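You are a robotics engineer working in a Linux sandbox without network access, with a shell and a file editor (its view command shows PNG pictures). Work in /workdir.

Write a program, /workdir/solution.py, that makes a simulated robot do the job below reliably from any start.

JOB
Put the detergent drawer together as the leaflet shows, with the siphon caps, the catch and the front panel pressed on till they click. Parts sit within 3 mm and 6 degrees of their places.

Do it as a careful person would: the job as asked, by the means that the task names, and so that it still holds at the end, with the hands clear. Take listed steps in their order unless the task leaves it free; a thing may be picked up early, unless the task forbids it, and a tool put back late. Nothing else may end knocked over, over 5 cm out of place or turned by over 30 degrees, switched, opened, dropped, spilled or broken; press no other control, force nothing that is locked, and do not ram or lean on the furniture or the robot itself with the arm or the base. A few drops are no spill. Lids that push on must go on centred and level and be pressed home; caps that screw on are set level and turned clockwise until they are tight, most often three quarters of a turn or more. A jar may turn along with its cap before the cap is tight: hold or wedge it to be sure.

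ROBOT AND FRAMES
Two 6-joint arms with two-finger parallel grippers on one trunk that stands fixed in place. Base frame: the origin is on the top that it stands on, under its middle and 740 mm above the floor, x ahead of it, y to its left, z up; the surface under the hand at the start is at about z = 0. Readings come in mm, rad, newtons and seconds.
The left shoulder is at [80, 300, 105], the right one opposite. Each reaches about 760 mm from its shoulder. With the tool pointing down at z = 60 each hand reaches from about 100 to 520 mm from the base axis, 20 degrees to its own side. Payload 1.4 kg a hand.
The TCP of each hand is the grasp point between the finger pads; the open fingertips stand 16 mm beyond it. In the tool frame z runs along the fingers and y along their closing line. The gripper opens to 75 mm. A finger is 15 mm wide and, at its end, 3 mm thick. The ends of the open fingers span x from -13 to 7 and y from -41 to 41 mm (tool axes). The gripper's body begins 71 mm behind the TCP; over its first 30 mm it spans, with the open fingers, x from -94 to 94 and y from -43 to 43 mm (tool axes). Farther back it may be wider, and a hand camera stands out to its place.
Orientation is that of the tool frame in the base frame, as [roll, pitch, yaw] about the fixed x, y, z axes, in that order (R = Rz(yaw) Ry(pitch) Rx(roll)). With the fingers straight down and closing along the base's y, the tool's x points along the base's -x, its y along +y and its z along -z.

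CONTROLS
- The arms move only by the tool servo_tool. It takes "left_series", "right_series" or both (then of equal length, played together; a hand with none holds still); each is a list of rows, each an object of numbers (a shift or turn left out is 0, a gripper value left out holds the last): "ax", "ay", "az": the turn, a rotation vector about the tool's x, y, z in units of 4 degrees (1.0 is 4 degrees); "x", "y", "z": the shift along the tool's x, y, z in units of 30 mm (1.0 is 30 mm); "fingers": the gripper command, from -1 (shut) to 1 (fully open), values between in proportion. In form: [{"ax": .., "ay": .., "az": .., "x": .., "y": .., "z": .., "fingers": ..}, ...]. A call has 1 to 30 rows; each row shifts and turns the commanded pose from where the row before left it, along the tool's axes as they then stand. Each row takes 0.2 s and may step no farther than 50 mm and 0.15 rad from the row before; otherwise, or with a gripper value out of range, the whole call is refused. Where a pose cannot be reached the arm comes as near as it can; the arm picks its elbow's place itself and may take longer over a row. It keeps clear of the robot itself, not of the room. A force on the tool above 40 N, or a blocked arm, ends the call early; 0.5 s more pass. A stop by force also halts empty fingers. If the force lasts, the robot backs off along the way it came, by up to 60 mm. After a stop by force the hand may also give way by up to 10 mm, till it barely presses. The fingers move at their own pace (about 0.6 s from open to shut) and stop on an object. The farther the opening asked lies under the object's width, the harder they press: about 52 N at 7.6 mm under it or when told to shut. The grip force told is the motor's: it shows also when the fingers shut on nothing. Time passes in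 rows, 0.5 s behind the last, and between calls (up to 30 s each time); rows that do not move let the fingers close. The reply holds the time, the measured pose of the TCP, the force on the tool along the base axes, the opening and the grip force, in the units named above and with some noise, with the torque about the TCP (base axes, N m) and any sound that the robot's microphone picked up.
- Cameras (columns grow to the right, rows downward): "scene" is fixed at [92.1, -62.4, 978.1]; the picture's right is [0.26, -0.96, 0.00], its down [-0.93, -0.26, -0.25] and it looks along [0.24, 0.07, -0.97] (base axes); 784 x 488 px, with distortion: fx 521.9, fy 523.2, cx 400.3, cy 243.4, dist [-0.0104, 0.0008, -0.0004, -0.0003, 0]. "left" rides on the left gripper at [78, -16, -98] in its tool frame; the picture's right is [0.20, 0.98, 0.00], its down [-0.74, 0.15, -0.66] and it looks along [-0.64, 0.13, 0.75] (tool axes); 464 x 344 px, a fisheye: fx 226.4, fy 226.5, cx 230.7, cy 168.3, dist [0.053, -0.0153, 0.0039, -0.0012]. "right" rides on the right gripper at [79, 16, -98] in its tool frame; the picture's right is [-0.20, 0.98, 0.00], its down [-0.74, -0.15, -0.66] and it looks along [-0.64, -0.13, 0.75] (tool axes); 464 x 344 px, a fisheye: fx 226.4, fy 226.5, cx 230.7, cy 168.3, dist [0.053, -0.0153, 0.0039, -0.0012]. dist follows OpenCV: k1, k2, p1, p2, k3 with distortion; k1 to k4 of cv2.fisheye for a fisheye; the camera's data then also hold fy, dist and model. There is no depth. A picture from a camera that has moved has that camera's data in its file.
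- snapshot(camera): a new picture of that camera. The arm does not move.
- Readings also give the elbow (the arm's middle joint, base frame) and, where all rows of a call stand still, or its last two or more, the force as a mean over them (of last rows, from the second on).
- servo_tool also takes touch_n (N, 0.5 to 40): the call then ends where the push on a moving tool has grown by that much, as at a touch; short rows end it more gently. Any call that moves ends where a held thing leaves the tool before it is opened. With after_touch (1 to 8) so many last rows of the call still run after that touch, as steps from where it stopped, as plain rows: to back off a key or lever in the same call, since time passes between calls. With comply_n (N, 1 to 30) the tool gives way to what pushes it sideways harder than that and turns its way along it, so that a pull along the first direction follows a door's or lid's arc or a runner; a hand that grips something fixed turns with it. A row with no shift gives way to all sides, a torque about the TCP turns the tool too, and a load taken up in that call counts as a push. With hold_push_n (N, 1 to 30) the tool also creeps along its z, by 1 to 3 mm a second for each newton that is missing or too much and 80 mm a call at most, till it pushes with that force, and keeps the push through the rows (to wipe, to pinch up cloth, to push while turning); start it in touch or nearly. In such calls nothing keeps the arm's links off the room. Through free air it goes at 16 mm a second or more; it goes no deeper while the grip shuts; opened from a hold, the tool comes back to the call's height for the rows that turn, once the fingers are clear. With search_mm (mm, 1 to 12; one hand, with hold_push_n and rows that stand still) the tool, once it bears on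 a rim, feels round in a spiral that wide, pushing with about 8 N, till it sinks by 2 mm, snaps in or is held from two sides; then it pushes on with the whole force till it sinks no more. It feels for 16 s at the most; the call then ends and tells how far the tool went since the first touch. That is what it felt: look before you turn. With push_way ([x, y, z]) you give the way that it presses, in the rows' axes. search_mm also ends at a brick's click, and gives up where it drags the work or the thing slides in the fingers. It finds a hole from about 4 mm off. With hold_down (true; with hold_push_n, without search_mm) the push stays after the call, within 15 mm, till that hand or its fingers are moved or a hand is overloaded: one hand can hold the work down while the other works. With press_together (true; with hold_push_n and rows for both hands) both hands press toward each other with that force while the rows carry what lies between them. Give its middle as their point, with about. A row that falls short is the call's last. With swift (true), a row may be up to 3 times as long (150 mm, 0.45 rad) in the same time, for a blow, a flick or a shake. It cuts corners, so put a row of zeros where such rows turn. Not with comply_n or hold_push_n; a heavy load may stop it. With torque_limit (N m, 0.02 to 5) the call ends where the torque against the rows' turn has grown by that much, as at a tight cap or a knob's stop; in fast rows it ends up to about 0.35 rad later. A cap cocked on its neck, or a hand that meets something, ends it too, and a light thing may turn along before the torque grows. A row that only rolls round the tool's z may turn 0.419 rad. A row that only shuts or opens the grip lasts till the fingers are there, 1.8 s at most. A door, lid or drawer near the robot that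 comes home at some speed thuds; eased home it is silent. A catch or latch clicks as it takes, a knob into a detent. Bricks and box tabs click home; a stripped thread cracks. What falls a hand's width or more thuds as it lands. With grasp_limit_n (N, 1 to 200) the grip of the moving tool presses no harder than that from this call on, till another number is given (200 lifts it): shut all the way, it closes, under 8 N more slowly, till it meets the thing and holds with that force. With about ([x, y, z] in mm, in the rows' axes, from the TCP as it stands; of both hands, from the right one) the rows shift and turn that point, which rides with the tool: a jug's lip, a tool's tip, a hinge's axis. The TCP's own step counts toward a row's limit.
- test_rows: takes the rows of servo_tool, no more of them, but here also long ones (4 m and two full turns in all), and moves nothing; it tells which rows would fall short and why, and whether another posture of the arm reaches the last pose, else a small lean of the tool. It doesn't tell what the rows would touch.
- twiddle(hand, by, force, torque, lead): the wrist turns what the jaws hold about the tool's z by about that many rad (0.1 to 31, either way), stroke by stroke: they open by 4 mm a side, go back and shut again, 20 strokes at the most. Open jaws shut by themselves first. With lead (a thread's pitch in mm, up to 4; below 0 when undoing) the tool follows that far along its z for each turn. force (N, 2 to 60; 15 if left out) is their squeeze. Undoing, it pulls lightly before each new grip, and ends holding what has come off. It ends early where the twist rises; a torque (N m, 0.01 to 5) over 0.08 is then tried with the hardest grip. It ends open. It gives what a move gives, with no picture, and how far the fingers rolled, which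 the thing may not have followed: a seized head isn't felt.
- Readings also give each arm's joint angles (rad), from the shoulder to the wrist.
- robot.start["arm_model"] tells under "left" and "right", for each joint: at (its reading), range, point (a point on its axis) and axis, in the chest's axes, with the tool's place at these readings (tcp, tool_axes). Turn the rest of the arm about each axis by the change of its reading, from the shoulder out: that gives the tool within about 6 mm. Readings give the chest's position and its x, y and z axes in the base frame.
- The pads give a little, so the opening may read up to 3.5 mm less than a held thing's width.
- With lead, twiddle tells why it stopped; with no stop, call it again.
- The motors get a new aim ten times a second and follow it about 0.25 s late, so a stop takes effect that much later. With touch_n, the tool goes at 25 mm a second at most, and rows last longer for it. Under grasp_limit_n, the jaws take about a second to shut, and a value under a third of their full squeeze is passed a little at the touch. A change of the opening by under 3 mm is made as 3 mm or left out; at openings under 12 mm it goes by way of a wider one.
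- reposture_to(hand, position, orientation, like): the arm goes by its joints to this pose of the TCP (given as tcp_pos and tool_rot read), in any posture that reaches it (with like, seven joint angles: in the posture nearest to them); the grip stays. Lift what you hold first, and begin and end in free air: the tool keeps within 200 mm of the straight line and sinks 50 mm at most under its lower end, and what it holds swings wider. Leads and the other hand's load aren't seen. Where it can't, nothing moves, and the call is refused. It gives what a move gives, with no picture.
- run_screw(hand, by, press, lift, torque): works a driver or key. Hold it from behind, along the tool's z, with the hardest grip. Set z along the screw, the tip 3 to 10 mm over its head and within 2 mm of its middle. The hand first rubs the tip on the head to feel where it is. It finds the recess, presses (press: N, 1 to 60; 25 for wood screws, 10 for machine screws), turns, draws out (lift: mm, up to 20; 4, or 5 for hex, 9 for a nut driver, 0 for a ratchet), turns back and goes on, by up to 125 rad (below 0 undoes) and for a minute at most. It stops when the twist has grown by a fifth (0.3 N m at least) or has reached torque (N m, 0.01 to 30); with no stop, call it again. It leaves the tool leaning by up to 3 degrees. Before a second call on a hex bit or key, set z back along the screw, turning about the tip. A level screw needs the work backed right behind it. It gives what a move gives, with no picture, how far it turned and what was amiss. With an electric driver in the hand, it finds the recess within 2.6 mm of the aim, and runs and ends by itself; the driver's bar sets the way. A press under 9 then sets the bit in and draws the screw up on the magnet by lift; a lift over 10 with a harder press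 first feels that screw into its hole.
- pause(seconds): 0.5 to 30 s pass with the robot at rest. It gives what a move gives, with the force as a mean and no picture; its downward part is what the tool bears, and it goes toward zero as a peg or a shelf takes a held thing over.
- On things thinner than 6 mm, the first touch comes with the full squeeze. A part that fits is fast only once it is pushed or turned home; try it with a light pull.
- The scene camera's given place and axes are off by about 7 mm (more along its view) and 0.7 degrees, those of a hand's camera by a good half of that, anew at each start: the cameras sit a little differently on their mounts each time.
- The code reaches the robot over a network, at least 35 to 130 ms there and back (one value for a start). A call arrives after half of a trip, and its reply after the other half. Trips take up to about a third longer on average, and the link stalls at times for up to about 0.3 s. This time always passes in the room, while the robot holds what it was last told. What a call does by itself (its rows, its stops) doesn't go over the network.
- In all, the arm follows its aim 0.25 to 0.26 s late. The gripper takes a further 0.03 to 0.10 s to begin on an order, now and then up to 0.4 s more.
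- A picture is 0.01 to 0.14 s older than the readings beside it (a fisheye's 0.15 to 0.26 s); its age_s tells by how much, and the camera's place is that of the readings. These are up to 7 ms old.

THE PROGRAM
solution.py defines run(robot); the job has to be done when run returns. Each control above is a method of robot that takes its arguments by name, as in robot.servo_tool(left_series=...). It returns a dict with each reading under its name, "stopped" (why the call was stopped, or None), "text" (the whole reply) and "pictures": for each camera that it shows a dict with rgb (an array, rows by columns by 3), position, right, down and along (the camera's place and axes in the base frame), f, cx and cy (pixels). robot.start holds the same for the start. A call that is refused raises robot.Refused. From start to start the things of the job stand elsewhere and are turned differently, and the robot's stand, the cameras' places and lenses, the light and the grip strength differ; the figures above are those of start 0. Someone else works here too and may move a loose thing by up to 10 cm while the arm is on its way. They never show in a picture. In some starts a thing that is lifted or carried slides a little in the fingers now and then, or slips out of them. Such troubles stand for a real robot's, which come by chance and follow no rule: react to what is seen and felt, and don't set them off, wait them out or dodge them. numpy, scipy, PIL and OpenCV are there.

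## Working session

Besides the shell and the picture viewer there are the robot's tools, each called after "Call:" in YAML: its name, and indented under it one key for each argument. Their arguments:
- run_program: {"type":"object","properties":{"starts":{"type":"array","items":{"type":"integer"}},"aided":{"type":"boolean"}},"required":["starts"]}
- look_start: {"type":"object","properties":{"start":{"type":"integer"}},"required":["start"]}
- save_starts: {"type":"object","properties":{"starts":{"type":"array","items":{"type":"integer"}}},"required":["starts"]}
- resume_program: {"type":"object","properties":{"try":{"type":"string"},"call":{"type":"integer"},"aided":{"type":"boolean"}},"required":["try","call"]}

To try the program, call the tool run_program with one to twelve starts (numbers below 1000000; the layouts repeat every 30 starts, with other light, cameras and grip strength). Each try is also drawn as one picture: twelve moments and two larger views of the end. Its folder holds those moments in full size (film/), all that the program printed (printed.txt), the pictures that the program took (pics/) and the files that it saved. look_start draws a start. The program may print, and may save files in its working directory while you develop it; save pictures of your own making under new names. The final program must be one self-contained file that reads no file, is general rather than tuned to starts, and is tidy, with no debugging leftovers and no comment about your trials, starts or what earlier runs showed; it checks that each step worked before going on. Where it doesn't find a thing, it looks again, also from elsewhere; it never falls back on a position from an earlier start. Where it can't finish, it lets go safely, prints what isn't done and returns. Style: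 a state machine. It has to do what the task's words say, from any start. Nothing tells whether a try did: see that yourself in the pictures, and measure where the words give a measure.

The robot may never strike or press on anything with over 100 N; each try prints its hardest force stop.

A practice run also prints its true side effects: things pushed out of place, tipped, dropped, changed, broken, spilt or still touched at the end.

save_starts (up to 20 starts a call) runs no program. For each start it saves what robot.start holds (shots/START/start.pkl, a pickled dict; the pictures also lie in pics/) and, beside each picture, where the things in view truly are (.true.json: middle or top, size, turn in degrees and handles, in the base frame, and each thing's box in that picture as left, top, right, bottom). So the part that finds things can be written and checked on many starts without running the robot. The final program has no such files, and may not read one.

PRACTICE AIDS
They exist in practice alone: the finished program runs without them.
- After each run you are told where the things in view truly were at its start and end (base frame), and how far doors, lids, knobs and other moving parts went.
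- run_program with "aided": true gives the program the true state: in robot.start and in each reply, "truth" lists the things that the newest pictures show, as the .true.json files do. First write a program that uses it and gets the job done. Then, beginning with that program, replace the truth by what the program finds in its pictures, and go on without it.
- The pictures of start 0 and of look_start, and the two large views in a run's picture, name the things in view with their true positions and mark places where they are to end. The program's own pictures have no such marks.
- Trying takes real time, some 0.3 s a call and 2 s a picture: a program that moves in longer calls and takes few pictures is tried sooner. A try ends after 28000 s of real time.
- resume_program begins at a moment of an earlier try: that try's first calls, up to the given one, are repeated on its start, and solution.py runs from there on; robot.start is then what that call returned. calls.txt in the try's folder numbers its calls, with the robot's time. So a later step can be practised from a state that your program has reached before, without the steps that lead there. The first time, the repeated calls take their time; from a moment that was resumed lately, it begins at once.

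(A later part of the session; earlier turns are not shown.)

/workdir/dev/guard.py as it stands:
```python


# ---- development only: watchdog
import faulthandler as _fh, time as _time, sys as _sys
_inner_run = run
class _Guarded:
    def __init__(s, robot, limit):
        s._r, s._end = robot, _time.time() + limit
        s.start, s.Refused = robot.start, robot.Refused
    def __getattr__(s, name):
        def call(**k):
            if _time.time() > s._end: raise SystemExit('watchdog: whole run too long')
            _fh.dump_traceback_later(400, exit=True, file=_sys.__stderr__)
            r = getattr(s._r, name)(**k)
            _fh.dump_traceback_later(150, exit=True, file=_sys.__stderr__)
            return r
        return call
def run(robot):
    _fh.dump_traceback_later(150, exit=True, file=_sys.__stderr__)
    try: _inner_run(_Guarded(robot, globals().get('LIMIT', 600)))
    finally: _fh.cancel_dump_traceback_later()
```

```bash
cd /workdir && head -4 runs/015_start0/printed.txt | cut -c1-150 && cat dev/y2.py && cat dev/a1.py | head -40
```

```text
A [ 0.8  2.  -2.3  2.9 -2.6  3.5] [-0.71  0.56 -0.26] [339.8, -10.9, 204.1] [3.054, 0.399, -2.887]
mid [-0.2  4.4 -4.2  3.5 -0.4  4.6] [ 0.09  0.36 -0.66] [340.6, -11.1, 203.7] [3.056, 0.399, -2.889]
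tiny mid [-0.2  4.4 -4.2  3.5 -0.4  4.6] [ 0.09  0.36 -0.66] [340.6, -11.1, 203.7] [3.056, 0.399, -2.889]
tiny mid [-0.2  4.4 -4.2  3.5 -0.4  4.6] [ 0.09  0.36 -0.66] [340.6, -11.1, 203.7] [3.056, 0.399, -2.889]
import pickle
def run(robot):
    D={h:Drive(robot,h) for h in HANDS}; log=[]; rng=np.random.default_rng(1)
    Drive.learn=lambda s,t:None
    def rec(d,tag): log.append(dict(tag=tag,h=d.hand,aim=d.aim.copy(),q=d.q,way=d.way.copy(),reply=d.reply))
    for h in HANDS: d=D[h]; rec(d,'start'); d.follow([d.q*[1,0,1,1,1,1]+[0,-0.25,0,0,0,0],PARKED]); rec(d,'free')
    h='left'; d=D[h]; P=np.vstack([body_points(h,75),tip_points(75)]); n=0
    def safe(Q):
        T=forward(h,Q); W=P@T[:,:3,:3].transpose(0,2,1)+T[:,None,:3,3]
        return ((W[...,2]>100)&((W[...,0]<500)|(W[...,2]>310))&(W[...,1]>0)&(W[...,1]<620)&(W[...,0]>150)&(W[...,0]<680)).all()
    for _ in range(20000):
        if n>=24: break
        q=np.clip(d.q+rng.normal(size=6)*[.3,.4,.4,.5,.5,1],[-.8,-.3,.6,0,.6,-1.9],[.8,1.1,2.1,1.45,2.5,1.9])
        if np.abs(q-d.q).min()>.06 and safe(np.linspace(d.q,q,12)) and (n%3==0 or forward(h,q)[2,3]<200): d.follow([q]); rec(d,'free'); n+=1
    d.follow([PARKED+[-.6,0,0,0,0,0]],0); rec(d,'free')
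    down=np.diag([-1.,1,-1])
    for R,p in((about(EZ,45)@down,[300,540,16]),(about(EZ,20)@about(EY,-30)@down,[470,520,17]),(about(EZ,45)@about(EX,30)@down,[330,520,17])):
        T=pose(R,p); at=lambda z:inverse(h,shifted(T,[0,0,z]))
        d.follow([at(70)+[0,-.2,0,0,0,0],at(60)]); d.follow([at(z) for z in(45,30,20)]); rec(d,'free')
        for z in(5,-10,-20,-30): d.follow([(d.aim+SAG-d.way*d.play+at(z))/2,at(z)][1:]) if z==5 else d.send(d.rows_to([at(z)-SAG+d.way*d.play])+[{},{}]); rec(d,'press'); print(z,forward(h,d.q)[:3,3].round(1),d.reply['left_contact_force'],d.reply['left_moment'],d.reply['stopped'])
        d.follow([at(60)]); rec(d,'free')
    d.follow([at(z) for z in(45,30,20)]); rec(d,'free')
    for f in(8,20,30):
        d.send([{}]*8,hold_push_n=f,push_way=(-R[2]).tolist()); rec(d,'hold'); print(d.reply['text'])
    d.send([{}]*3); rec(d,'after'); print(d.reply['text'])
    pickle.dump(log,open('log.pkl','wb'))
import pickle
for f in('a_geom','b_arm'): exec(open(f'/workdir/src/{f}.py').read())
np.set_printoptions(linewidth=200,suppress=True,precision=2)
from scipy.optimize import least_squares
def worldJ(h,q):
    T=forward(h,q); J=jacobian(h,q); R=T[:3,:3]; return np.vstack([R@J[:3]/1000,R@J[3:]])
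def grav(h,q):
    "torques of unit masses: gripper, forearm"
    def U(q):
        T,(s,e,f,w)=chain(h,q); return np.array([apply(T,[-35,0,-100])[2],(e[2]+f[2])/2+.3*w[2]])/1000*9.81
    return np.array([(U(q+1e-5*d)-U(q))/1e-5 for d in np.eye(6)])
for run in('011_start30','011_start60'):
    L=pickle.load(open(f'/workdir/runs/{run}/log.pkl','rb')); h='left'; F=[r for r in L if r['h']==h and r['tag']=='free']; print(run,len(F)); T0=forward(h,L[0]['aim'])
    G=np.array([grav(h,r['aim']) for r in F]); W=np.array([r['way'] for r in F]); Q=np.array([r['q'] for r in F])
    def true(x,a): return inverse(h,T0@nudge(x[:6]*np.r_[1,1,1,1e-3,1e-3,1e-3])@inv(T0)@forward(h,a))
    def res(x,use):
        A=true(x,np.array([r['aim'] for r in F])); return (A-Q)*1000-x[6:12]-W*x[12:18]-use*(G[...,0]*x[18:24]+W*np.abs(G[...,0])*x[24:30])
    for use in(0,1):
        o=least_squares(lambda x:np.r_[res(x,use).ravel(),x*.02],np.zeros(30)); x=o.x; print('use',use,'rms',res(x,use).std(0),'\n E',x[:6],'c',x[6:12],'play',x[12:18],'\n g',x[18:24],'gplay',x[24:])
    print(' nominal start',(T0@nudge(x[:6]*np.r_[1,1,1,1e-3,1e-3,1e-3]))[:3].round(3).ravel())
    X=[];Y=[]
    for r in L:
        if r['h']==h and r['tag'] in('free','press'):
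            X.append(true(x,r['aim'])-r['q']); Y.append(worldJ(h,r['q']).T@-np.r_[r['reply']['left_contact_force'],r['reply']['left_moment']])
            if r['tag']=='press': print('  ',(X[-1]*1000).round(),Y[-1])
    X=np.array(X);Y=np.array(Y)
    for j in range(6): p=np.polyfit(X[:,j],Y[:,j],1); print(' K',j,p,(Y[:,j]-np.polyval(p,X[:,j])).std().round(2),end=';')
    print()
```

```bash
cd /workdir; ls; wc -l src/*.py dev/*.py dev/*.sh; cat dev/build.sh; ls runs
```

```text
__pycache__
dev
pics
runs
shots
solution.py
src
start0
view
   157 src/a_geom.py
   142 src/b_arm.py
    81 src/c_parts.py
   251 src/d_vision.py
   102 src/e_motion.py
   411 src/f_belief.py
   264 src/g_plan.py
   336 src/h_job.py
    28 dev/a1.py
    22 dev/a2.py
    13 dev/a3.py
    26 dev/a4.py
    22 dev/a5.py
    27 dev/c1.py
    24 dev/cam.py
    16 dev/crop.py
    18 dev/dry.py
    18 dev/e1.py
    28 dev/f1.py
    17 dev/f2.py
    44 dev/fake.py
    31 dev/fing.py
    21 dev/guard.py
    23 dev/kin.py
    10 dev/leaf.py
    22 dev/lib.py
    10 dev/m1.py
    23 dev/models.py
    18 dev/mont.py
     9 dev/ov.py
    17 dev/p1.py
    21 dev/p2.py
    13 dev/p3.py
    20 dev/p4.py
    19 dev/p5.py
    22 dev/q1.py
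    13 dev/q2.py
     9 dev/q3.py
    17 dev/replay.py
     9 dev/rl.py
    27 dev/s1.py
    14 dev/sheet.py
     9 dev/t1.py
     8 dev/t2.py
    16 dev/t3.py
    14 dev/t4.py
    14 dev/t5.py
    47 dev/t6.py
    22 dev/t7.py
    12 dev/t8.py
   101 dev/trace.py
   101 dev/trk.py
    23 dev/truthw.py
    11 dev/v1.py
    34 dev/vis.py
    21 dev/x1.py
    37 dev/x2.py
    19 dev/x3.py
    31 dev/x4.py
    23 dev/x5.py
    34 dev/xlib.py
    18 dev/xlib2.py
    11 dev/y1.py
    26 dev/y2.py
    18 dev/y3.py
    16 dev/y4.py
     3 dev/build.sh
     3 dev/tr.sh
  3087 total
#!/bin/bash
# build.sh [extra python lines]: development build
cd /workdir; cat src/*.py > solution.py; echo -e "\n$1\n" >> solution.py; cat dev/trace.py dev/guard.py >> solution.py; python3 -m py_compile solution.py
002_start1
004_start17
005_start17
006_start25
007_start27
008_start1
009_start30
009_start37
009_start38
009_start43
010_start30
010_start60
011_start30
011_start60
012_start0
012_start1
012_start23
013_start0
014_start0
015_start0
```

```bash
cd /workdir; cat src/a_*.py src/b_*.py src/c_*.py
```

```text
import functools
import itertools

import cv2
import numpy as np
from scipy.spatial import ConvexHull, cKDTree
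from scipy.spatial.transform import Rotation

# ---------------------------------------------------------------- geometry

EX, EY, EZ = np.eye(3)
DEG = np.pi / 180


def unit(v):
    v = np.asarray(v, float)
    return v / (np.linalg.norm(v, axis=-1, keepdims=True) + 1e-12)


def grid(*values):
    return list(itertools.product(*values))


def turn(vector):
    """Rotation matrix of a rotation vector."""
    return cv2.Rodrigues(np.asarray(vector, float))[0]


def turn_of(matrix):
    """Rotation vector of a rotation matrix."""
    return Rotation.from_matrix(matrix).as_rotvec()


def pose(R=None, p=(0, 0, 0)):
    T = np.eye(4)
    if R is not None:
        T[:3, :3] = R
    T[:3, 3] = p
    return T


def inv(T):
    return pose(T[:3, :3].T, -T[:3, :3].T @ T[:3, 3])


def apply(T, points):
    return np.asarray(points) @ T[:3, :3].T + T[:3, 3]


def apply_each(poses, points):
    return points @ poses[..., :3, :3].swapaxes(-1, -2) + poses[..., None, :3, 3]


def nudge(v):
    """Pose of a six-vector: shift in mm, then turn in rad."""
    return pose(turn(v[3:]), v[:3])


def offset(T):
    """Six-vector of a pose."""
    return np.r_[T[:3, 3], turn_of(T[:3, :3])]


def shifted(T, shift):
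    return pose(None, shift) @ T


def skew(v):
    return np.array([[0, -v[2], v[1]], [v[2], 0, -v[0]], [-v[1], v[0], 0]])


def adjoint(T):
    """Carries six-vectors from a pose's own axes to the frame that it is given in."""
    R = T[:3, :3]
    return np.block([[R, skew(T[:3, 3]) @ R], [np.zeros((3, 3)), R]])


def spread(mm, degrees):
    """Covariance of a six-vector."""
    return np.diag(np.r_[np.ones(3) * mm, np.ones(3) * degrees * DEG] ** 2)


def about(axis, degrees):
    return turn(np.asarray(axis) * degrees * DEG)


class Solid:
    """Convex hull of points, with its face planes and its edges."""

    def __init__(self, points):
        points = np.asarray(points, float)
        hull = ConvexHull(points)
        self.corners = points[hull.vertices]
        self.planes = np.unique(hull.equations.round(5), axis=0)
        self.edges = []
        for i, neighbours in enumerate(hull.neighbors):
            for k, j in enumerate(neighbours):
                first, second = hull.equations[i, :3], hull.equations[j, :3]
                if i < j and first @ second < 0.9999:
                    a, b = points[np.delete(hull.simplices[i], k)]
                    self.edges.append((a, b, first, second))

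    def distance(self, points):
        """Signed distance to the surface; a little too small off the corners."""
        return (points @ self.planes[:, :3].T + self.planes[:, 3]).max(-1)

    def hides(self, eye, points, margin=0.0):
        """Whether the solid, grown by the margin, lies between the eye and each point."""
        height = (self.planes[:, :3] @ eye + self.planes[:, 3] - margin)[:, None]
        rate = self.planes[:, :3] @ (points - eye).T + 1e-9
        t = -height / rate
        enter = np.where(rate < 0, t, 0).max(0)
        leave = np.where(rate >= 0, t, 1).min(0)
        return np.maximum(enter, 0) < np.minimum(leave, 1)


def box(x0, x1, y0, y1, z0, z1):
    return Solid(grid((x0, x1), (y0, y1), (z0, z1)))


def drum(z0, r0, z1, r1, x=0.0):
    angles = np.arange(24) * np.pi / 12
    return Solid([(x + r * np.cos(a), r * np.sin(a), z) for z, r in ((z0, r0), (z1, r1)) for a in angles])


class Shape:
    """Union of solids, with sample points along its creases and rounded sides."""

    def __init__(self, solids, step=2.5):
        self.solids = solids
        self.corners = np.vstack([s.corners for s in solids])
        self.hull = Solid(self.corners)
        self.low, self.high = self.corners.min(0), self.corners.max(0)
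        self.middle = (self.low + self.high) / 2
        self.radius = np.linalg.norm(self.high - self.low) / 2
        rows = []
        for solid in solids:
            for a, b, first, second in solid.edges:
                count = max(1, round(np.linalg.norm(b - a) / step))
                rows += [(a + (b - a) * (i + 0.5) / count, (b - a) / count, first, second) for i in range(count)]
        point, along, first, second = np.array(rows).transpose(1, 0, 2)
        sharp = (first * second).sum(1) < 0.8
        apart, outward = unit(first - second), unit(first + second)
        bare = np.all([self.distance(point + 0.1 * v) > 0.002 for v in (outward, apart, -apart)], axis=0)
        self.point, self.along, self.first, self.second, self.sharp = (
            a[bare] for a in (point, along, first, second, sharp))

    def distance(self, points):
        return np.min([s.distance(points) for s in self.solids], axis=0)

    def hides(self, eye, points, margin=0.0):
        hidden = self.hull.hides(eye, points, margin)
        if hidden.any():
            hidden[hidden] = np.any([s.hides(eye, points[hidden], margin) for s in self.solids], axis=0)
        return hidden


# ---------------------------------------------------------------- the arms

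HANDS = ("left", "right")
SIDE = {"left": 1, "right": -1}
LOWEST = np.array([-2.58, -1.536, 0.42, -1.536, 0.035, -2.059])
HIGHEST = np.array([3.02, 2.059, 3.054, 1.536, 3.107, 2.059])
SHOULDER, UPPER_ARM, WRIST = 20.0, 264.0, 74.0
FOREARM = np.array([-60.0, 0, 245])
TOOL = np.array([44.5, 0, 165.7])
PAD = np.array([-2.0, 0, 8])
BALL = 42.0
OPEN = 75
PARKED = np.array([0, -0.35, 1.25, 1.25, 1.57, 0])


def foot(hand):
    return np.array([60.0, 300 * SIDE[hand], 105])


def rolls(axis, angles):
    """Rotation matrices about one coordinate axis."""
    i, j = (axis + 1) % 3, (axis + 2) % 3
    R = np.zeros(np.shape(angles) + (3, 3))
    R[..., axis, axis] = 1
    R[..., i, i] = R[..., j, j] = np.cos(angles)
    R[..., j, i] = np.sin(angles)
    R[..., i, j] = -R[..., j, i]
    return R


def chain(hand, q):
    """Tool poses for joint angles, with the places of shoulder, elbow, forearm's end and wrist."""
    s = SIDE[hand]
    R = rolls(2, -s * q[..., 0])
    places = [foot(hand) + R[..., 0] * SHOULDER]
    for j, link in ((1, UPPER_ARM * EZ), (2, FOREARM), (3, WRIST * EZ)):
        R = R @ rolls(1, q[..., j])
        places.append(places[-1] + R @ link)
    T = np.zeros(q.shape[:-1] + (4, 4))
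    T[..., :3, :3] = R @ rolls(0, -s * (q[..., 4] - np.pi / 2)) @ rolls(2, -s * q[..., 5])
    T[..., :3, 3] = places[-1] + T[..., :3, :3] @ TOOL
    T[..., 3, 3] = 1
    return T, places


def forward(hand, q):
    return chain(hand, q)[0]


def inverse(hand, T):
    """Joint angles for tool poses; out of range where a pose is too far."""
    s = SIDE[hand]
    wrist = T[..., :3, 3] - T[..., :3, :3] @ TOOL - foot(hand)
    bearing = np.arctan2(wrist[..., 1], wrist[..., 0])
    M = rolls(2, -bearing) @ T[..., :3, :3]
    pitch = np.arctan2(M[..., 0, 2], M[..., 2, 2]) % (2 * np.pi)
    out = np.hypot(wrist[..., 0], wrist[..., 1]) - SHOULDER - WRIST * np.sin(pitch)
    up = wrist[..., 2] - WRIST * np.cos(pitch)
    lower = np.linalg.norm(FOREARM)
    cosine = (out ** 2 + up ** 2 - UPPER_ARM ** 2 - lower ** 2) / (2 * UPPER_ARM * lower)
    bend = np.arccos(np.clip(cosine, -1, 1))
    shoulder = np.arctan2(out, up) - np.arctan2(lower * np.sin(bend), UPPER_ARM + lower * np.cos(bend))
    elbow = np.where(cosine < 1, bend + np.arctan2(-FOREARM[0], FOREARM[2]), -1)
    return np.stack([-s * bearing, shoulder, elbow, pitch - shoulder - elbow,
                     np.pi / 2 + s * np.arcsin(np.clip(M[..., 1, 2], -1, 1)),
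                     -s * np.arctan2(M[..., 1, 0], M[..., 1, 1])], -1)


def leeway(q):
    """How far the joints are from their stops."""
    return np.minimum(q - LOWEST, HIGHEST - q).min(-1)


def jacobian(hand, q):
    """Motion of the tool, in its own axes, for each joint."""
    back = inv(forward(hand, q))
    return np.array([offset(back @ T) for T in forward(hand, q + 1e-5 * np.eye(6))]).T / 1e-5


def drawn_mount(hand):
    """The hand camera in the tool frame, as built."""
    s = SIDE[hand]
    left, _, right = np.linalg.svd([[0.203 * s, -0.7386, -0.643], [0.9792, 0.153 * s, 0.1334 * s], [0, -0.6566, 0.7542]])
    return pose(left @ right, [78.6, -16.3 * s, -98.1])


# Corners of one finger: x, distance from its gripping face, z.
FINGER_END = np.array([(6.5, 0, 16), (-5.4, 0, 16), (6.5, 2.4, 16), (-5.4, 2.4, 16), (-19, 0, 0), (-19, 2.4, 0),
                       (6.5, 0, -11.4), (6.5, 7.2, -11.4), (-26.9, 0, -11.4), (-26.9, 3.9, -11.4)])
FINGER_MIDDLE = np.vstack([FINGER_END[-4:], [(-48, 0, -42), (-48, 8, -42), (6.5, 19, -40), (6.5, 0, -40)]])
FINGER_ROOT = np.array([(-48, 0, -42), (-48, 8, -42), (6.5, 19, -40), (6.5, 0, -40),
                        (6.5, 0, -71), (6.5, 23, -71), (-94, 0, -71), (-94, 16, -71)])


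def finger_solids(corners, width):
    return [Solid((corners + EY * width / 2) * [1, side, 1]) for side in (-1, 1)]


@functools.lru_cache(None)
def gripper(width):
    body = [box(-88, 7, -45, 45, -96, -69), drum(-166, 30, -96, 30, -TOOL[0])]
    return Shape([s for part in (FINGER_END, FINGER_MIDDLE, FINGER_ROOT) for s in finger_solids(part, width)] + body, 50)


@functools.lru_cache(None)
def finger_ends(width):
    return Shape(finger_solids(FINGER_END, width) + finger_solids(FINGER_MIDDLE, width), 2)


def along_edges(solids, step):
    return np.vstack([np.linspace(a, b, int(np.linalg.norm(b - a) / step) + 2) for s in solids for a, b, _, _ in s.edges])


def thinned(points, step):
    return points[np.unique((points / step).round(), axis=0, return_index=True)[1]]


@functools.lru_cache(None)
def tip_points(width):
    """Points on the fingers' ends, which may come close to things."""
    points = thinned(along_edges(finger_solids(FINGER_END, width) + finger_solids(FINGER_MIDDLE, width), 3), 2.5)
    return points[(points[:, 2] > -24) & (np.abs(points[:, 2] + 11.4) > 1)]


@functools.lru_cache(None)
def body_points(hand, width):
    """Points on the rest of the gripper and on its camera."""
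    fingers = thinned(along_edges(finger_solids(FINGER_MIDDLE, width) + finger_solids(FINGER_ROOT, width), 12), 10)
    plate = grid((-88, -64, -40, -16, 7), (-45, -22, 0, 22, 45), (-96, -71))
    camera = drawn_mount(hand)[:3, 3] + grid((-14, 2, 18), (-16, 0, 16), (-20, 14))
    stalk = np.linspace((0, 0, -105), drawn_mount(hand)[:3, 3] - 7 * EZ, 6)
    return np.vstack([fingers[fingers[:, 2] < -28], plate, camera, stalk])


def arm_balls(hand, q):
    """Middles of balls, BALL in radius, that cover the arm from its shoulder to the gripper's body."""
    T, (shoulder, elbow, forearm, wrist) = chain(hand, q)
    links = [(shoulder, elbow, 5), (elbow, forearm, 5), (forearm, wrist, 2), (wrist, wrist + 55 * T[..., :3, 2], 2)]
    motor = wrist + 60 * np.cross(rolls(2, -SIDE[hand] * q[..., 0])[..., 1], unit(forearm - wrist))
    return np.stack([a + (b - a) * (i + 1) / n for a, b, n in links for i in range(n)] + [motor], -2)


# ---------------------------------------------------------------- the parts

# Hue in degrees and strength of each colour; white things have none.
PINK, YELLOW, GREEN, BLUE, ORANGE, BROWN = (-16, 0.27), (48.5, 0.68), (137, 0.33), (-146, 0.6), (26.5, 0.82), (33.5, 0.38)
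RIM = 46.0
FLOOR = 3.0
UPRIGHT = np.eye(3)
HALF_TURN = (0, 180)
ANY_TURN = tuple(range(0, 360, 15))


def drawer_shape():
    walls = [(-72, 72, -120, -116.6), (-65, 65, -116.6, -100.5), (-65, -62.5, -100.5, 120), (62.5, 65, -100.5, 120),
             (-62.5, 62.5, 117.5, 120), (3.5, 10.5, -100.5, 117.5), (10.5, 62.5, -22.5, -4.3), (10.5, 62.5, 57.7, 65.9),
             (-62.5, 3.5, -52.5, -49.4), (-62.5, -55.5, -100.5, -52.5), (-3.5, 3.5, -100.5, -52.5)]
    socket = [(23.1, 25.6, 73.8, 110.5), (47.3, 49.9, 73.8, 110.5), (25.6, 47.3, 73.8, 76.4), (25.6, 47.3, 108, 110.5)]
    guides = [(x, x + 5, y, y + 2.55) for x in (-62.5, -1.5) for y in (-0.3, 7.9, 59.9, 68.2)]
    return Shape([box(*w, 0, RIM) for w in walls + socket + guides] + [box(-62.5, 62.5, -100.5, 117.5, 0, FLOOR)])


def panel_shape():
    hooks = [box(s * x0, s * x1, y0, 10.3, 0, 45.6) for s in (-1, 1) for x0, x1, y0 in ((72.8, 77.7, 0), (66.4, 72.8, 5.6))]
    return Shape([box(-84.8, 84.8, -18.2, 0, 0, 71.7), box(-59.6, 59.6, 0, 5.1, 46.3, 51.4)] + hooks)


def cup_shape(half, stem):
    x, y = 22.25, half - 2.75
    walls = [(-25, -x, -half, half), (x, 25, -half, half), (-x, x, -half, -y), (-x, x, y, half)]
    solids = [box(*w, 0, 55.8) for w in walls] + [box(-x, x, -y, y, 0, 2.5)]
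    return Shape(solids + ([drum(2.5, 4.05, 44.4, 4.05), drum(44.4, 4.05, 46, 2.6)] if stem else []))


def leaflet_shape():
    return Shape([Solid([(x, y, z) for x in (-210, 210) for y, z in ((0, 0), (141, 265), (142, 264), (1, 0))])], 8)


class Kind:
    """A sort of thing. Its frame has its origin under its middle as it stands upright.

    rests: how it may lie on the table; turns: turns about its z that leave it the same;
    pinches: places to grip it, as closing axis, width, points for the pads' middles, and a handicap;
    enough: how much of it a picture has to show.
    """

    def __init__(self, shape, colour, rests=(UPRIGHT,), turns=(0,), pinches=(), enough=0.8):
        self.shape, self.colour, self.pinches, self.enough = shape, colour, pinches, enough
        self.lumps = [thinned(along_edges([s], 30), 4) for s in (shape.solids if colour == BLUE else [shape.hull])]
        self.turns = [pose(about(EZ, a)) for a in turns]
        self.rests = [pose(R, np.r_[-(R @ shape.middle)[:2], -(shape.corners @ R[2]).min()]) for R in rests]
        self.surface = thinned(along_edges([shape.hull], 12), 8)


def cup_kind(half, colour, stem):
    heights = [59, 57, 55, 48, 36]
    pinches = [(0, 50, grid([0], [0, 12 - half, half - 12], heights), 0)]
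    pinches += [(1, 2 * half, grid([0, -13, 13], [0], heights), 0)] * (half <= 30)
    pinches += [(0, 3, grid([-23.6, 23.6], [0], [56, 50]), 1.5), (1, 3, grid([0], [1.4 - half, half - 1.4], [56, 50]), 1)] * stem
    return Kind(cup_shape(half, stem), colour, (UPRIGHT, about(EX, 90), about(EY, 90), about(EX, 180)), HALF_TURN, pinches)


DRAWER = Kind(drawer_shape(), None)
LEAFLET = Kind(leaflet_shape(), None, enough=0.3)
STAND = Kind(Shape([box(-40, 40, 2.5, 25, 0, 21), box(-40, 40, -25, -2.5, 0, 21), box(-40, 40, -2.5, 2.5, 0, 6)]), BROWN, turns=HALF_TURN, enough=0.55)
PANEL = Kind(panel_shape(), None, (UPRIGHT, about(EX, 90)), (0,),
             [(1, 18.2, grid([0, -20, 20, -40, 40], [-9.1], [62, 64, 66]), 0),
              (0, 11.3, grid([-72, 72], [10, 11, 12, 13, 14], [28, 38]), 0)])
CATCH = Kind(Shape([box(-10, 10, -15, 15, 0, 27.2)], 1.5), ORANGE, (UPRIGHT, about(EY, 90), about(EX, 90), about(EX, 180)),
             HALF_TURN, [(0, 20, grid([0], [0, -5, 5], [31, 29, 27, 22, 14, 5]), 0),
                         (1, 30, grid([0, -4, 4, -8, 8], [0], [31, 29, 27, 24, 20, 14, 5]), 0)])
GATE = Kind(Shape([box(-32, 32, -1.8, 1.8, 0, 49.6), box(-17.7, 17.7, -5.6, 5.6, 47.5, 61.8)], 2), BLUE,
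            (about(EX, 85.3),), HALF_TURN, [(1, 12, grid([0], [0], [58, 60, 62]), 0), (0, 36, grid([0], [0, -4, -8, 4, 8], [58, 61]), 0)])
BASKET = cup_kind(23, GREEN, False)
BLEACH = cup_kind(30, YELLOW, True)
SOFTENER = cup_kind(38, PINK, True)
CAP = Kind(Shape([drum(0, 11.3, 13.5, 8.9), drum(13.5, 8.9, 49, 8.9), drum(49, 14.7, 51.9, 14.7), drum(51.9, 7.7, 67, 7.7)], 2),
           BLUE, (UPRIGHT, about(EX, 85.8)), ANY_TURN, [(0, 16, grid([0], [0, -3, 3], [62, 64, 66]), 0), (0, 18, grid([0], [0, -3, 3], [26, 36]), 0)])

# Where the gate stands in its stand.
SLOT = pose(None, (0, 0, 6))
```

```bash
cd /workdir; cat src/d_*.py src/e_*.py
```

```text
# ---------------------------------------------------------------- pictures

DARK = "dark"
BLOOM = 0.26  # pixels by which a lit face seems to overhang its edge


def blur(image, sigma):
    return cv2.GaussianBlur(image, (0, 0), sigma)


def sample(image, uv, how=cv2.INTER_LINEAR):
    """Values of an image at pixel places; zero outside."""
    flat = uv.astype(np.float32).reshape(uv.shape[0], -1, 2)
    if flat.size == 0:
        return np.zeros(uv.shape[:-1] + image.shape[2:])
    return cv2.remap(image, flat, None, how).reshape(uv.shape[:-1] + image.shape[2:])


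class View:
    """A picture with its lens, split into brightness and colour."""

    def __init__(self, picture):
        self.rgb = picture["rgb"]
        self.focal = np.array([picture["f"], picture["fy"]])
        self.centre = np.array([picture["cx"], picture["cy"]])
        self.dist = picture["dist"]
        self.fisheye = picture["model"] == "fisheye"
        left, _, right = np.linalg.svd(np.array([picture["right"], picture["down"], picture["along"]]).T)
        self.told = pose(left @ right, picture["position"])
        image = blur(self.rgb.astype(np.float32), 0.6)
        self.light = image.mean(-1)
        shares = image / np.maximum(self.light, 1)[..., None]
        plain = (self.light > 60) & (self.light < 220) & (np.ptp(shares, axis=-1) < 0.4)
        self.level = np.median(self.light[plain])
        red, green, blue = (image / np.median(shares[plain], axis=0)).transpose(2, 0, 1)
        self.chroma = blur(np.dstack([red - (green + blue) / 2, (green - blue) * 0.866]), 0.5)
        self.strength = np.linalg.norm(self.chroma, axis=-1) / (self.light + 12)
        self.hue = np.arctan2(self.chroma[..., 1], self.chroma[..., 0]) / DEG
        self.usable = np.zeros(self.light.shape, np.uint8)
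        self.usable[3:-3, 3:-3] = 1
        if self.fisheye:
            rows, columns = np.indices(self.light.shape)
            self.usable[np.hypot(columns - self.centre[0], rows - self.centre[1]) > 261] = 0
        self.slopes = {}

    def lens(self, slant):
        """Distance from the picture's middle, in focal lengths, of rays at these angles."""
        d = self.dist
        if self.fisheye:
            t = np.minimum(slant * slant, 2.2)
            return slant * (1 + t * (d[0] + t * (d[1] + t * (d[2] + t * d[3]))))
        radius = np.tan(np.minimum(slant, 1.2))
        t = np.minimum(radius * radius, 2)
        return radius * (1 + t * (d[0] + t * d[1]))

    def project(self, points):
        across = np.hypot(points[..., 0], points[..., 1]) + 1e-9
        scale = self.lens(np.arctan2(across, points[..., 2])) / across
        return points[..., :2] * scale[..., None] * self.focal + self.centre

    def rays(self, uv):
        flat = (uv - self.centre) / self.focal
        radius = np.linalg.norm(flat, axis=-1, keepdims=True) + 1e-9
        slants = np.linspace(0, 1.2, 400)
        slant = np.interp(radius, self.lens(slants), slants)
        return np.concatenate([flat / radius * np.sin(slant), np.cos(slant)], axis=-1)

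    def shows(self, uv):
        return sample(self.usable, uv[:, None], cv2.INTER_NEAREST)[:, 0] > 0

    def share(self, colour):
        """For each pixel, from 0 to 1, how surely it has this colour."""
        if colour is None:
            cream = blur((self.chroma.sum(-1) * 0.7 / (self.light + 12)).astype(np.float32), 1) / 0.08
            white = cream + np.log((self.light + 10) / self.level)
            plain = cv2.erode((self.strength < 0.24).astype(np.uint8), np.ones((3, 3), np.uint8))
            white -= np.percentile(white[self.usable > 0], 35)
            return (np.clip(white * 4 - 0.6, 0, 1) * plain).astype(np.float32)
        hue, strength = colour
        off = np.abs((self.hue - hue + 180) % 360 - 180)
        width = 11 if 15 < hue < 60 else 24
        return (np.clip(self.strength / strength * 3.5 - 1.2, 0, 1) * np.clip((width - off) / 4, 0, 1)).astype(np.float32)

    def signals(self, colour):
        """Two images to find edges in: brightness, and what sets this colour off from the rest."""
        if colour in (None, DARK):
            return np.dstack([self.light, -self.light])
        way = np.array([np.cos(colour[0] * DEG), np.sin(colour[0] * DEG)], np.float32)
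        return np.dstack([self.light, self.chroma @ way / colour[1] * 0.6]).astype(np.float32)

    def slope(self, colour, sigma):
        """Gradients of both signals after blurring, against the brightness around."""
        if (colour, sigma) not in self.slopes:
            image = blur(self.signals(colour), sigma)
            gradient = np.stack([cv2.Sobel(image, -1, 1, 0), cv2.Sobel(image, -1, 0, 1)], -1) * sigma / 8
            self.slopes[colour, sigma] = (gradient / (image[..., :1, None] + 20)).reshape(*self.light.shape, 4)
        return self.slopes[colour, sigma]


class Outline:
    """The edges of a shape that a camera sees, each with the side that should be the brighter one."""

    def __init__(self, view, shape, colour, T, up, screens=()):
        self.view, self.colour = view, colour
        eye = inv(T)[:3, 3]
        ray = unit(eye - shape.point)
        facing_first, facing_second = (shape.first * ray).sum(1) > 0, (shape.second * ray).sum(1) > 0
        crease = facing_first & facing_second
        i = np.flatnonzero((facing_first != facing_second) | (crease & shape.sharp))
        i = i[~shape.hides(eye, shape.point[i] + 0.3 * unit(shape.first[i] + shape.second[i]) + 0.3 * ray[i])]
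        self.whole = len(i)
        i = i[view.shows(view.project(apply(T, shape.point[i])))]
        for screen, place, margin in screens:
            local = inv(place)
            i = i[~screen.hides(local[:3, 3], apply(local @ T, shape.point[i]), margin)]
        point, first, second, crease = shape.point[i], shape.first[i], shape.second[i], crease[i]
        uv = view.project(apply(T, point))
        along = view.project(apply(T, point + shape.along[i])) - uv
        lit_first = np.where(crease, first @ up > second @ up, facing_first[i])[:, None]
        lit, other = np.where(lit_first, first, second), np.where(lit_first, second, first)
        inward = unit(lit * (lit * other).sum(1)[:, None] - other)
        normal = unit(along)[:, ::-1] * [-1, 1]
        normal *= np.sign(((view.project(apply(T, point + 0.5 * inward)) - uv) * normal).sum(1))[:, None]
        beside = apply(inv(T), view.rays(uv - 1.5 * normal) * 3000)
        rim = ~crease & ~shape.hides(eye, beside)
        top = (lit @ up > 0.7) & ~(crease & (other @ up > 0.7))
        length = np.linalg.norm(along, axis=1)
        keep = length > 0.25 * np.linalg.norm(shape.along[i], axis=1) * view.focal[0] / np.linalg.norm(eye - point, axis=1)
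        keep &= rim | (colour != DARK)
        self.channel = (rim & (colour is not None)).astype(int)[keep]
        self.signed = (top | (rim & (colour is not None)))[keep]
        self.point, self.uv, self.normal, self.rim = point[keep], uv[keep], normal[keep], rim[keep]
        self.weight = np.minimum(length[keep] / 3, 1) * np.where(self.signed, 1, 0.4)
        self.length = length[keep][self.signed].sum()

    def steps(self, reach):
        """Places and clearness of the steps in the picture across each edge."""
        across = np.arange(-reach - 1, reach + 1.01, 0.5)
        along = self.normal[:, ::-1] * [-1, 1]
        places = (self.uv[:, None, None] + across[:, None, None] * self.normal[:, None, None]
                  + np.array([-1.2, 0, 1.2])[:, None] * along[:, None, None])
        profile = sample(self.view.signals(self.colour), places).mean(2)
        profile = profile[np.arange(len(profile)), :, self.channel] * 120 / self.view.level
        rise = profile[:, 2:] - profile[:, :-2]
        rise = np.where(self.signed[:, None], rise, np.abs(rise))
        before, here, after = rise[:, :-2], rise[:, 1:-1], rise[:, 2:]
        peak = (here >= before) & (here > after) & (here > 2)
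        place = across[2:-2] + 0.25 * (before - after) / np.minimum(before - 2 * here + after, -1e-6)
        return np.where(peak, place, 99) + BLOOM * (self.signed & (self.channel == 0))[:, None], np.minimum(here / 10, 1) * peak

    def slopes(self, T):
        """Pixel places of the edges, and how they move across themselves as the shape is nudged."""
        points = apply(T, self.point)
        uv = self.view.project(points)
        shift = np.stack([((self.view.project(points + 0.1 * T[:3, k]) - uv) * self.normal).sum(1) * 10
                          for k in range(3)], 1)
        return uv, np.c_[shift, np.cross(self.point, shift)]


def search(outline, T, cov, pixels):
    """Random search for the pose whose edges lie best on the picture's, within the covariance."""
    rng = np.random.default_rng(0)
    i = np.flatnonzero(outline.signed)
    i = i[::max(1, len(i) // 150)]
    point = outline.point[i]
    way = np.zeros((len(i), 2, 2))
    way[np.arange(len(i)), outline.channel[i]] = outline.normal[i]
    root = np.linalg.cholesky(cov + 1e-12 * np.eye(6))
    tries = rng.normal(size=(int(np.clip(pixels ** 2 * 12, 200, 3000)), 6)) * 1.2
    tries[0], scale = 0, 1.0
    while True:
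        sigma = 3.0 if scale * pixels > 6 else 2.0 if scale * pixels > 2.5 else 1.2
        moves = tries @ root.T
        moved = point @ Rotation.from_rotvec(moves[:, 3:]).as_matrix().transpose(0, 2, 1) + moves[:, None, :3]
        slope = sample(outline.view.slope(outline.colour, sigma), outline.view.project(apply(T, moved)))
        score = np.tanh((slope * way.reshape(-1, 4)).sum(-1) / 0.06).mean(1) - 0.002 * (tries ** 2).sum(1)
        best = tries[np.argsort(-score)[:24]]
        scale *= 0.6
        if scale * pixels < 0.6:
            return T @ nudge(root @ best[0])
        jolts = rng.normal(size=(240, 6)) * scale * rng.uniform(0.2, 1, (240, 1))
        tries = np.vstack([best, best[rng.integers(len(best), size=240)] + jolts])


class Sighting:
    """A shape's pose in a camera's frame, fitted to the picture from a guess with a covariance."""

    def __init__(self, view, shape, colour, guess, cov, up, screens=()):
        self.pose, self.score, self.length, self.seen = guess, 0.0, 0.0, 0.0
        outline = Outline(view, shape, colour, guess, up, screens)
        if outline.length < 15:
            return
        slopes = outline.slopes(guess)[1]
        pixels = np.sqrt(((slopes @ cov) * slopes).sum(1).mean())
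        T = search(outline, guess, cov, pixels) if pixels > 1.2 else guess
        prior = np.linalg.inv(cov + spread(0.01, 0.01))
        for reach in (3.5, 2.5, 2.0):
            outline = Outline(view, shape, colour, T, up, screens)
            if outline.length < 15:
                return
            places, clear = outline.steps(reach)
            rows = np.arange(len(places))
            for sigma in reach * np.array([0.6, 0.4, 0.3, 0.3]):
                uv, slopes = outline.slopes(T)
                gaps = places - ((uv - outline.uv) * outline.normal).sum(1)[:, None]
                likeness = clear * np.exp(-0.5 * (gaps / sigma) ** 2)
                pick = likeness.argmax(1)
                gap, match = gaps[rows, pick], likeness[rows, pick]
                weighted = slopes.T * match * outline.weight / sigma ** 2
                self.information = weighted @ slopes
                move = np.linalg.solve(self.information + prior, weighted @ gap - prior @ offset(inv(guess) @ T))
                self.pull = weighted @ gap - self.information @ move
                T = T @ nudge(move)
        self.pose, self.outline, self.gap, self.match, self.slopes = T, outline, gap, match, slopes
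        self.length, self.seen = outline.length, len(outline.point) / outline.whole
        self.score = np.average(match[outline.signed], weights=outline.weight[outline.signed])


def silhouette(view, kind, T):
    """The pixels that a thing covers, as a mask and the place of the mask's corner."""
    outlines = [view.project(apply(T, points)) for points in kind.lumps]
    corner = np.floor(np.vstack(outlines).min(0)).astype(int) - 8
    size = np.ceil(np.vstack(outlines).max(0)).astype(int) + 8 - corner
    mask = np.zeros(size[::-1], np.uint8)
    for outline in outlines:
        cv2.fillConvexPoly(mask, cv2.convexHull(((outline - corner) * 16).astype(np.int32)), 1, shift=4)
    return mask, corner


def window(image, corner, shape):
    """Part of an image; zero outside."""
    shift = np.float32([[1, 0, -corner[0]], [0, 1, -corner[1]]])
    return cv2.warpAffine(image, shift, (int(shape[1]), int(shape[0])), flags=cv2.INTER_NEAREST)


def contrast(view, kind, T, share, free, reach):
    """How much better a thing's silhouette has its colour than the ring round it, at the best shift in pixels."""
    mask, corner = silhouette(view, kind, T)
    ring = cv2.dilate(mask, np.ones((9, 9), np.uint8)) - cv2.dilate(mask, np.ones((3, 3), np.uint8))
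    shape = np.add(mask.shape, 2 * reach)
    share, free = window(share, corner - reach, shape), window(free, corner - reach, shape)
    means = []
    for part in (mask.astype(np.float32), ring.astype(np.float32)):
        count = cv2.matchTemplate(free, part, cv2.TM_CCORR)
        means.append((cv2.matchTemplate(share * free, part, cv2.TM_CCORR) / (count + 5), count / (part.sum() + 1)))
    (inside, shown), (outside, _) = means
    score = (inside - outside) * np.minimum(shown / kind.enough, 1)
    best = np.unravel_index(score.argmax(), score.shape)
    return score[best], np.array(best[::-1]) - reach


# ---------------------------------------------------------------- moving an arm

SAG = np.array([-1.5, -2.5, 10, -2.5, -1.5, -1.5]) / 1000  # rad by which the joints rest off their aim
PLAY = np.array([7.5, 25.5, 19.5, 12.5, 12.5, 12.5]) / 1000  # rad that friction keeps them short of it
RUN_UP = np.array([14, 16, 16, 14, 10, 12]) / 1000
STIFFNESS = np.array([80, 80, 80, 10, 10, 10]) * 1000.0  # N mm per rad


class Halted(Exception):
    """A move ended early."""


def row_between(a, b):
    step = offset(inv(a) @ b) / np.r_[[30] * 3, [4 * DEG] * 3]
    return dict(zip(("x", "y", "z", "ax", "ay", "az"), step.tolist()))


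class Drive:
    """Moves an arm along joint paths, leading each joint by the play that its friction gives it."""

    def __init__(self, robot, hand):
        self.robot, self.hand = robot, hand
        self.take(robot.start)
        self.aim, self.aim_known = self.q.copy(), True
        self.lead, self.way = -SAG, np.zeros(6)
        self.heard = ""

    def take(self, reply):
        self.reply = reply
        R = Rotation.from_euler("xyz", reply[self.hand + "_tool_rot"]).as_matrix()
        self.q = inverse(self.hand, pose(R, reply[self.hand + "_tcp_pos"]))
        self.width = reply[self.hand + "_gripper_width"]

    def send(self, rows, **options):
        for i in range(0, len(rows), 30):
            self.take(self.robot.servo_tool(**{self.hand + "_series": rows[i:i + 30]}, **options))
            text = self.reply["text"]
            self.heard += " ".join(line for line in text.lower().splitlines() if "sound" in line)
            if options or self.reply["stopped"] or "out of reach" in text or "would meet" in text:
                self.aim, self.aim_known, self.way = self.q - SAG, False, np.zeros(6)
                if not options:
                    raise Halted(self.reply["stopped"] or "the arm fell short")

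    def play(self, aims, width=None):
        """Takes the aim through these joint angles, each in a row of its own or in several."""
        rows = []
        for aim in np.clip(aims, LOWEST + 0.01, HIGHEST - 0.01):
            count, excess = 0, 2
            while excess > 1:
                count = max(count + 1, int(count * excess))
                poses = forward(self.hand, np.linspace(self.aim, aim, count + 1))
                steps = np.array([offset(inv(a) @ b) for a, b in zip(poses, poses[1:])])
                excess = max(np.linalg.norm(steps[:, :3], axis=1).max() / 45, np.linalg.norm(steps[:, 3:], axis=1).max() / 0.145)
            rows += [row_between(a, b) for a, b in zip(poses, poses[1:])]
            self.aim = aim
        if width is not None:
            rows[0].update(grip_row(width))
        self.send(rows + [{}])

    def reset_aim(self):
        """In free air, makes the aim a known one again."""
        T = forward(self.hand, self.q - SAG)
        self.take(self.robot.reposture_to(hand=self.hand, position=T[:3, 3].tolist(), like=self.reply[self.hand + "_joint angles"],
                                          orientation=Rotation.from_matrix(T[:3, :3]).as_euler("xyz").tolist()))
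        self.aim, self.aim_known, self.lead = inverse(self.hand, T), True, -SAG

    def follow(self, path, width=None):
        """Goes through joint angles, taking up the play where a joint turns back."""
        aims, before = [], self.q
        for q in path:
            if np.abs(q - before).max() < 1e-9 and aims:
                continue
            way = np.where(np.abs(q - before) > 0.001, np.sign(q - before), self.way)
            if not aims and np.abs(q - before).max() < 0.05:
                aims.append(before + self.lead + way * PLAY * 0.8)
            self.lead = (self.lead + SAG) * np.exp(-np.linalg.norm(q - before) / 0.6) - SAG
            aims.append(q + self.lead + way * PLAY * 0.8)
            self.way, before = way, q
        self.play(aims, width)

    def approach(self, q, run_up):
        """Comes slowly to these angles over a run-up for each joint, so that it can be done alike again."""
        way = np.sign(run_up)
        self.play([q - run_up + self.lead - way * PLAY] * 2 + list(np.linspace(q - run_up, q, 6) + self.lead + way * PLAY))
        self.lead, self.way = self.lead + np.clip(q - self.q, -0.03, 0.03), way

    def glide(self, path):
        """Goes on through joint angles with the lead that the last approach found."""
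        self.play(np.asarray(path) + self.lead + self.way * PLAY)

    def bending(self, point, force):
        """How far the aim has to lie ahead for this force, in the tool's axes, at this point of the tool."""
        return jacobian(self.hand, self.q).T @ np.r_[force, np.cross(point, force)] / STIFFNESS

    def fingers(self, width):
        self.send([grip_row(width), {}])


def grip_row(width):
    return {"fingers": float(np.clip(width / 37.6 - 1, -1, 1))}
```

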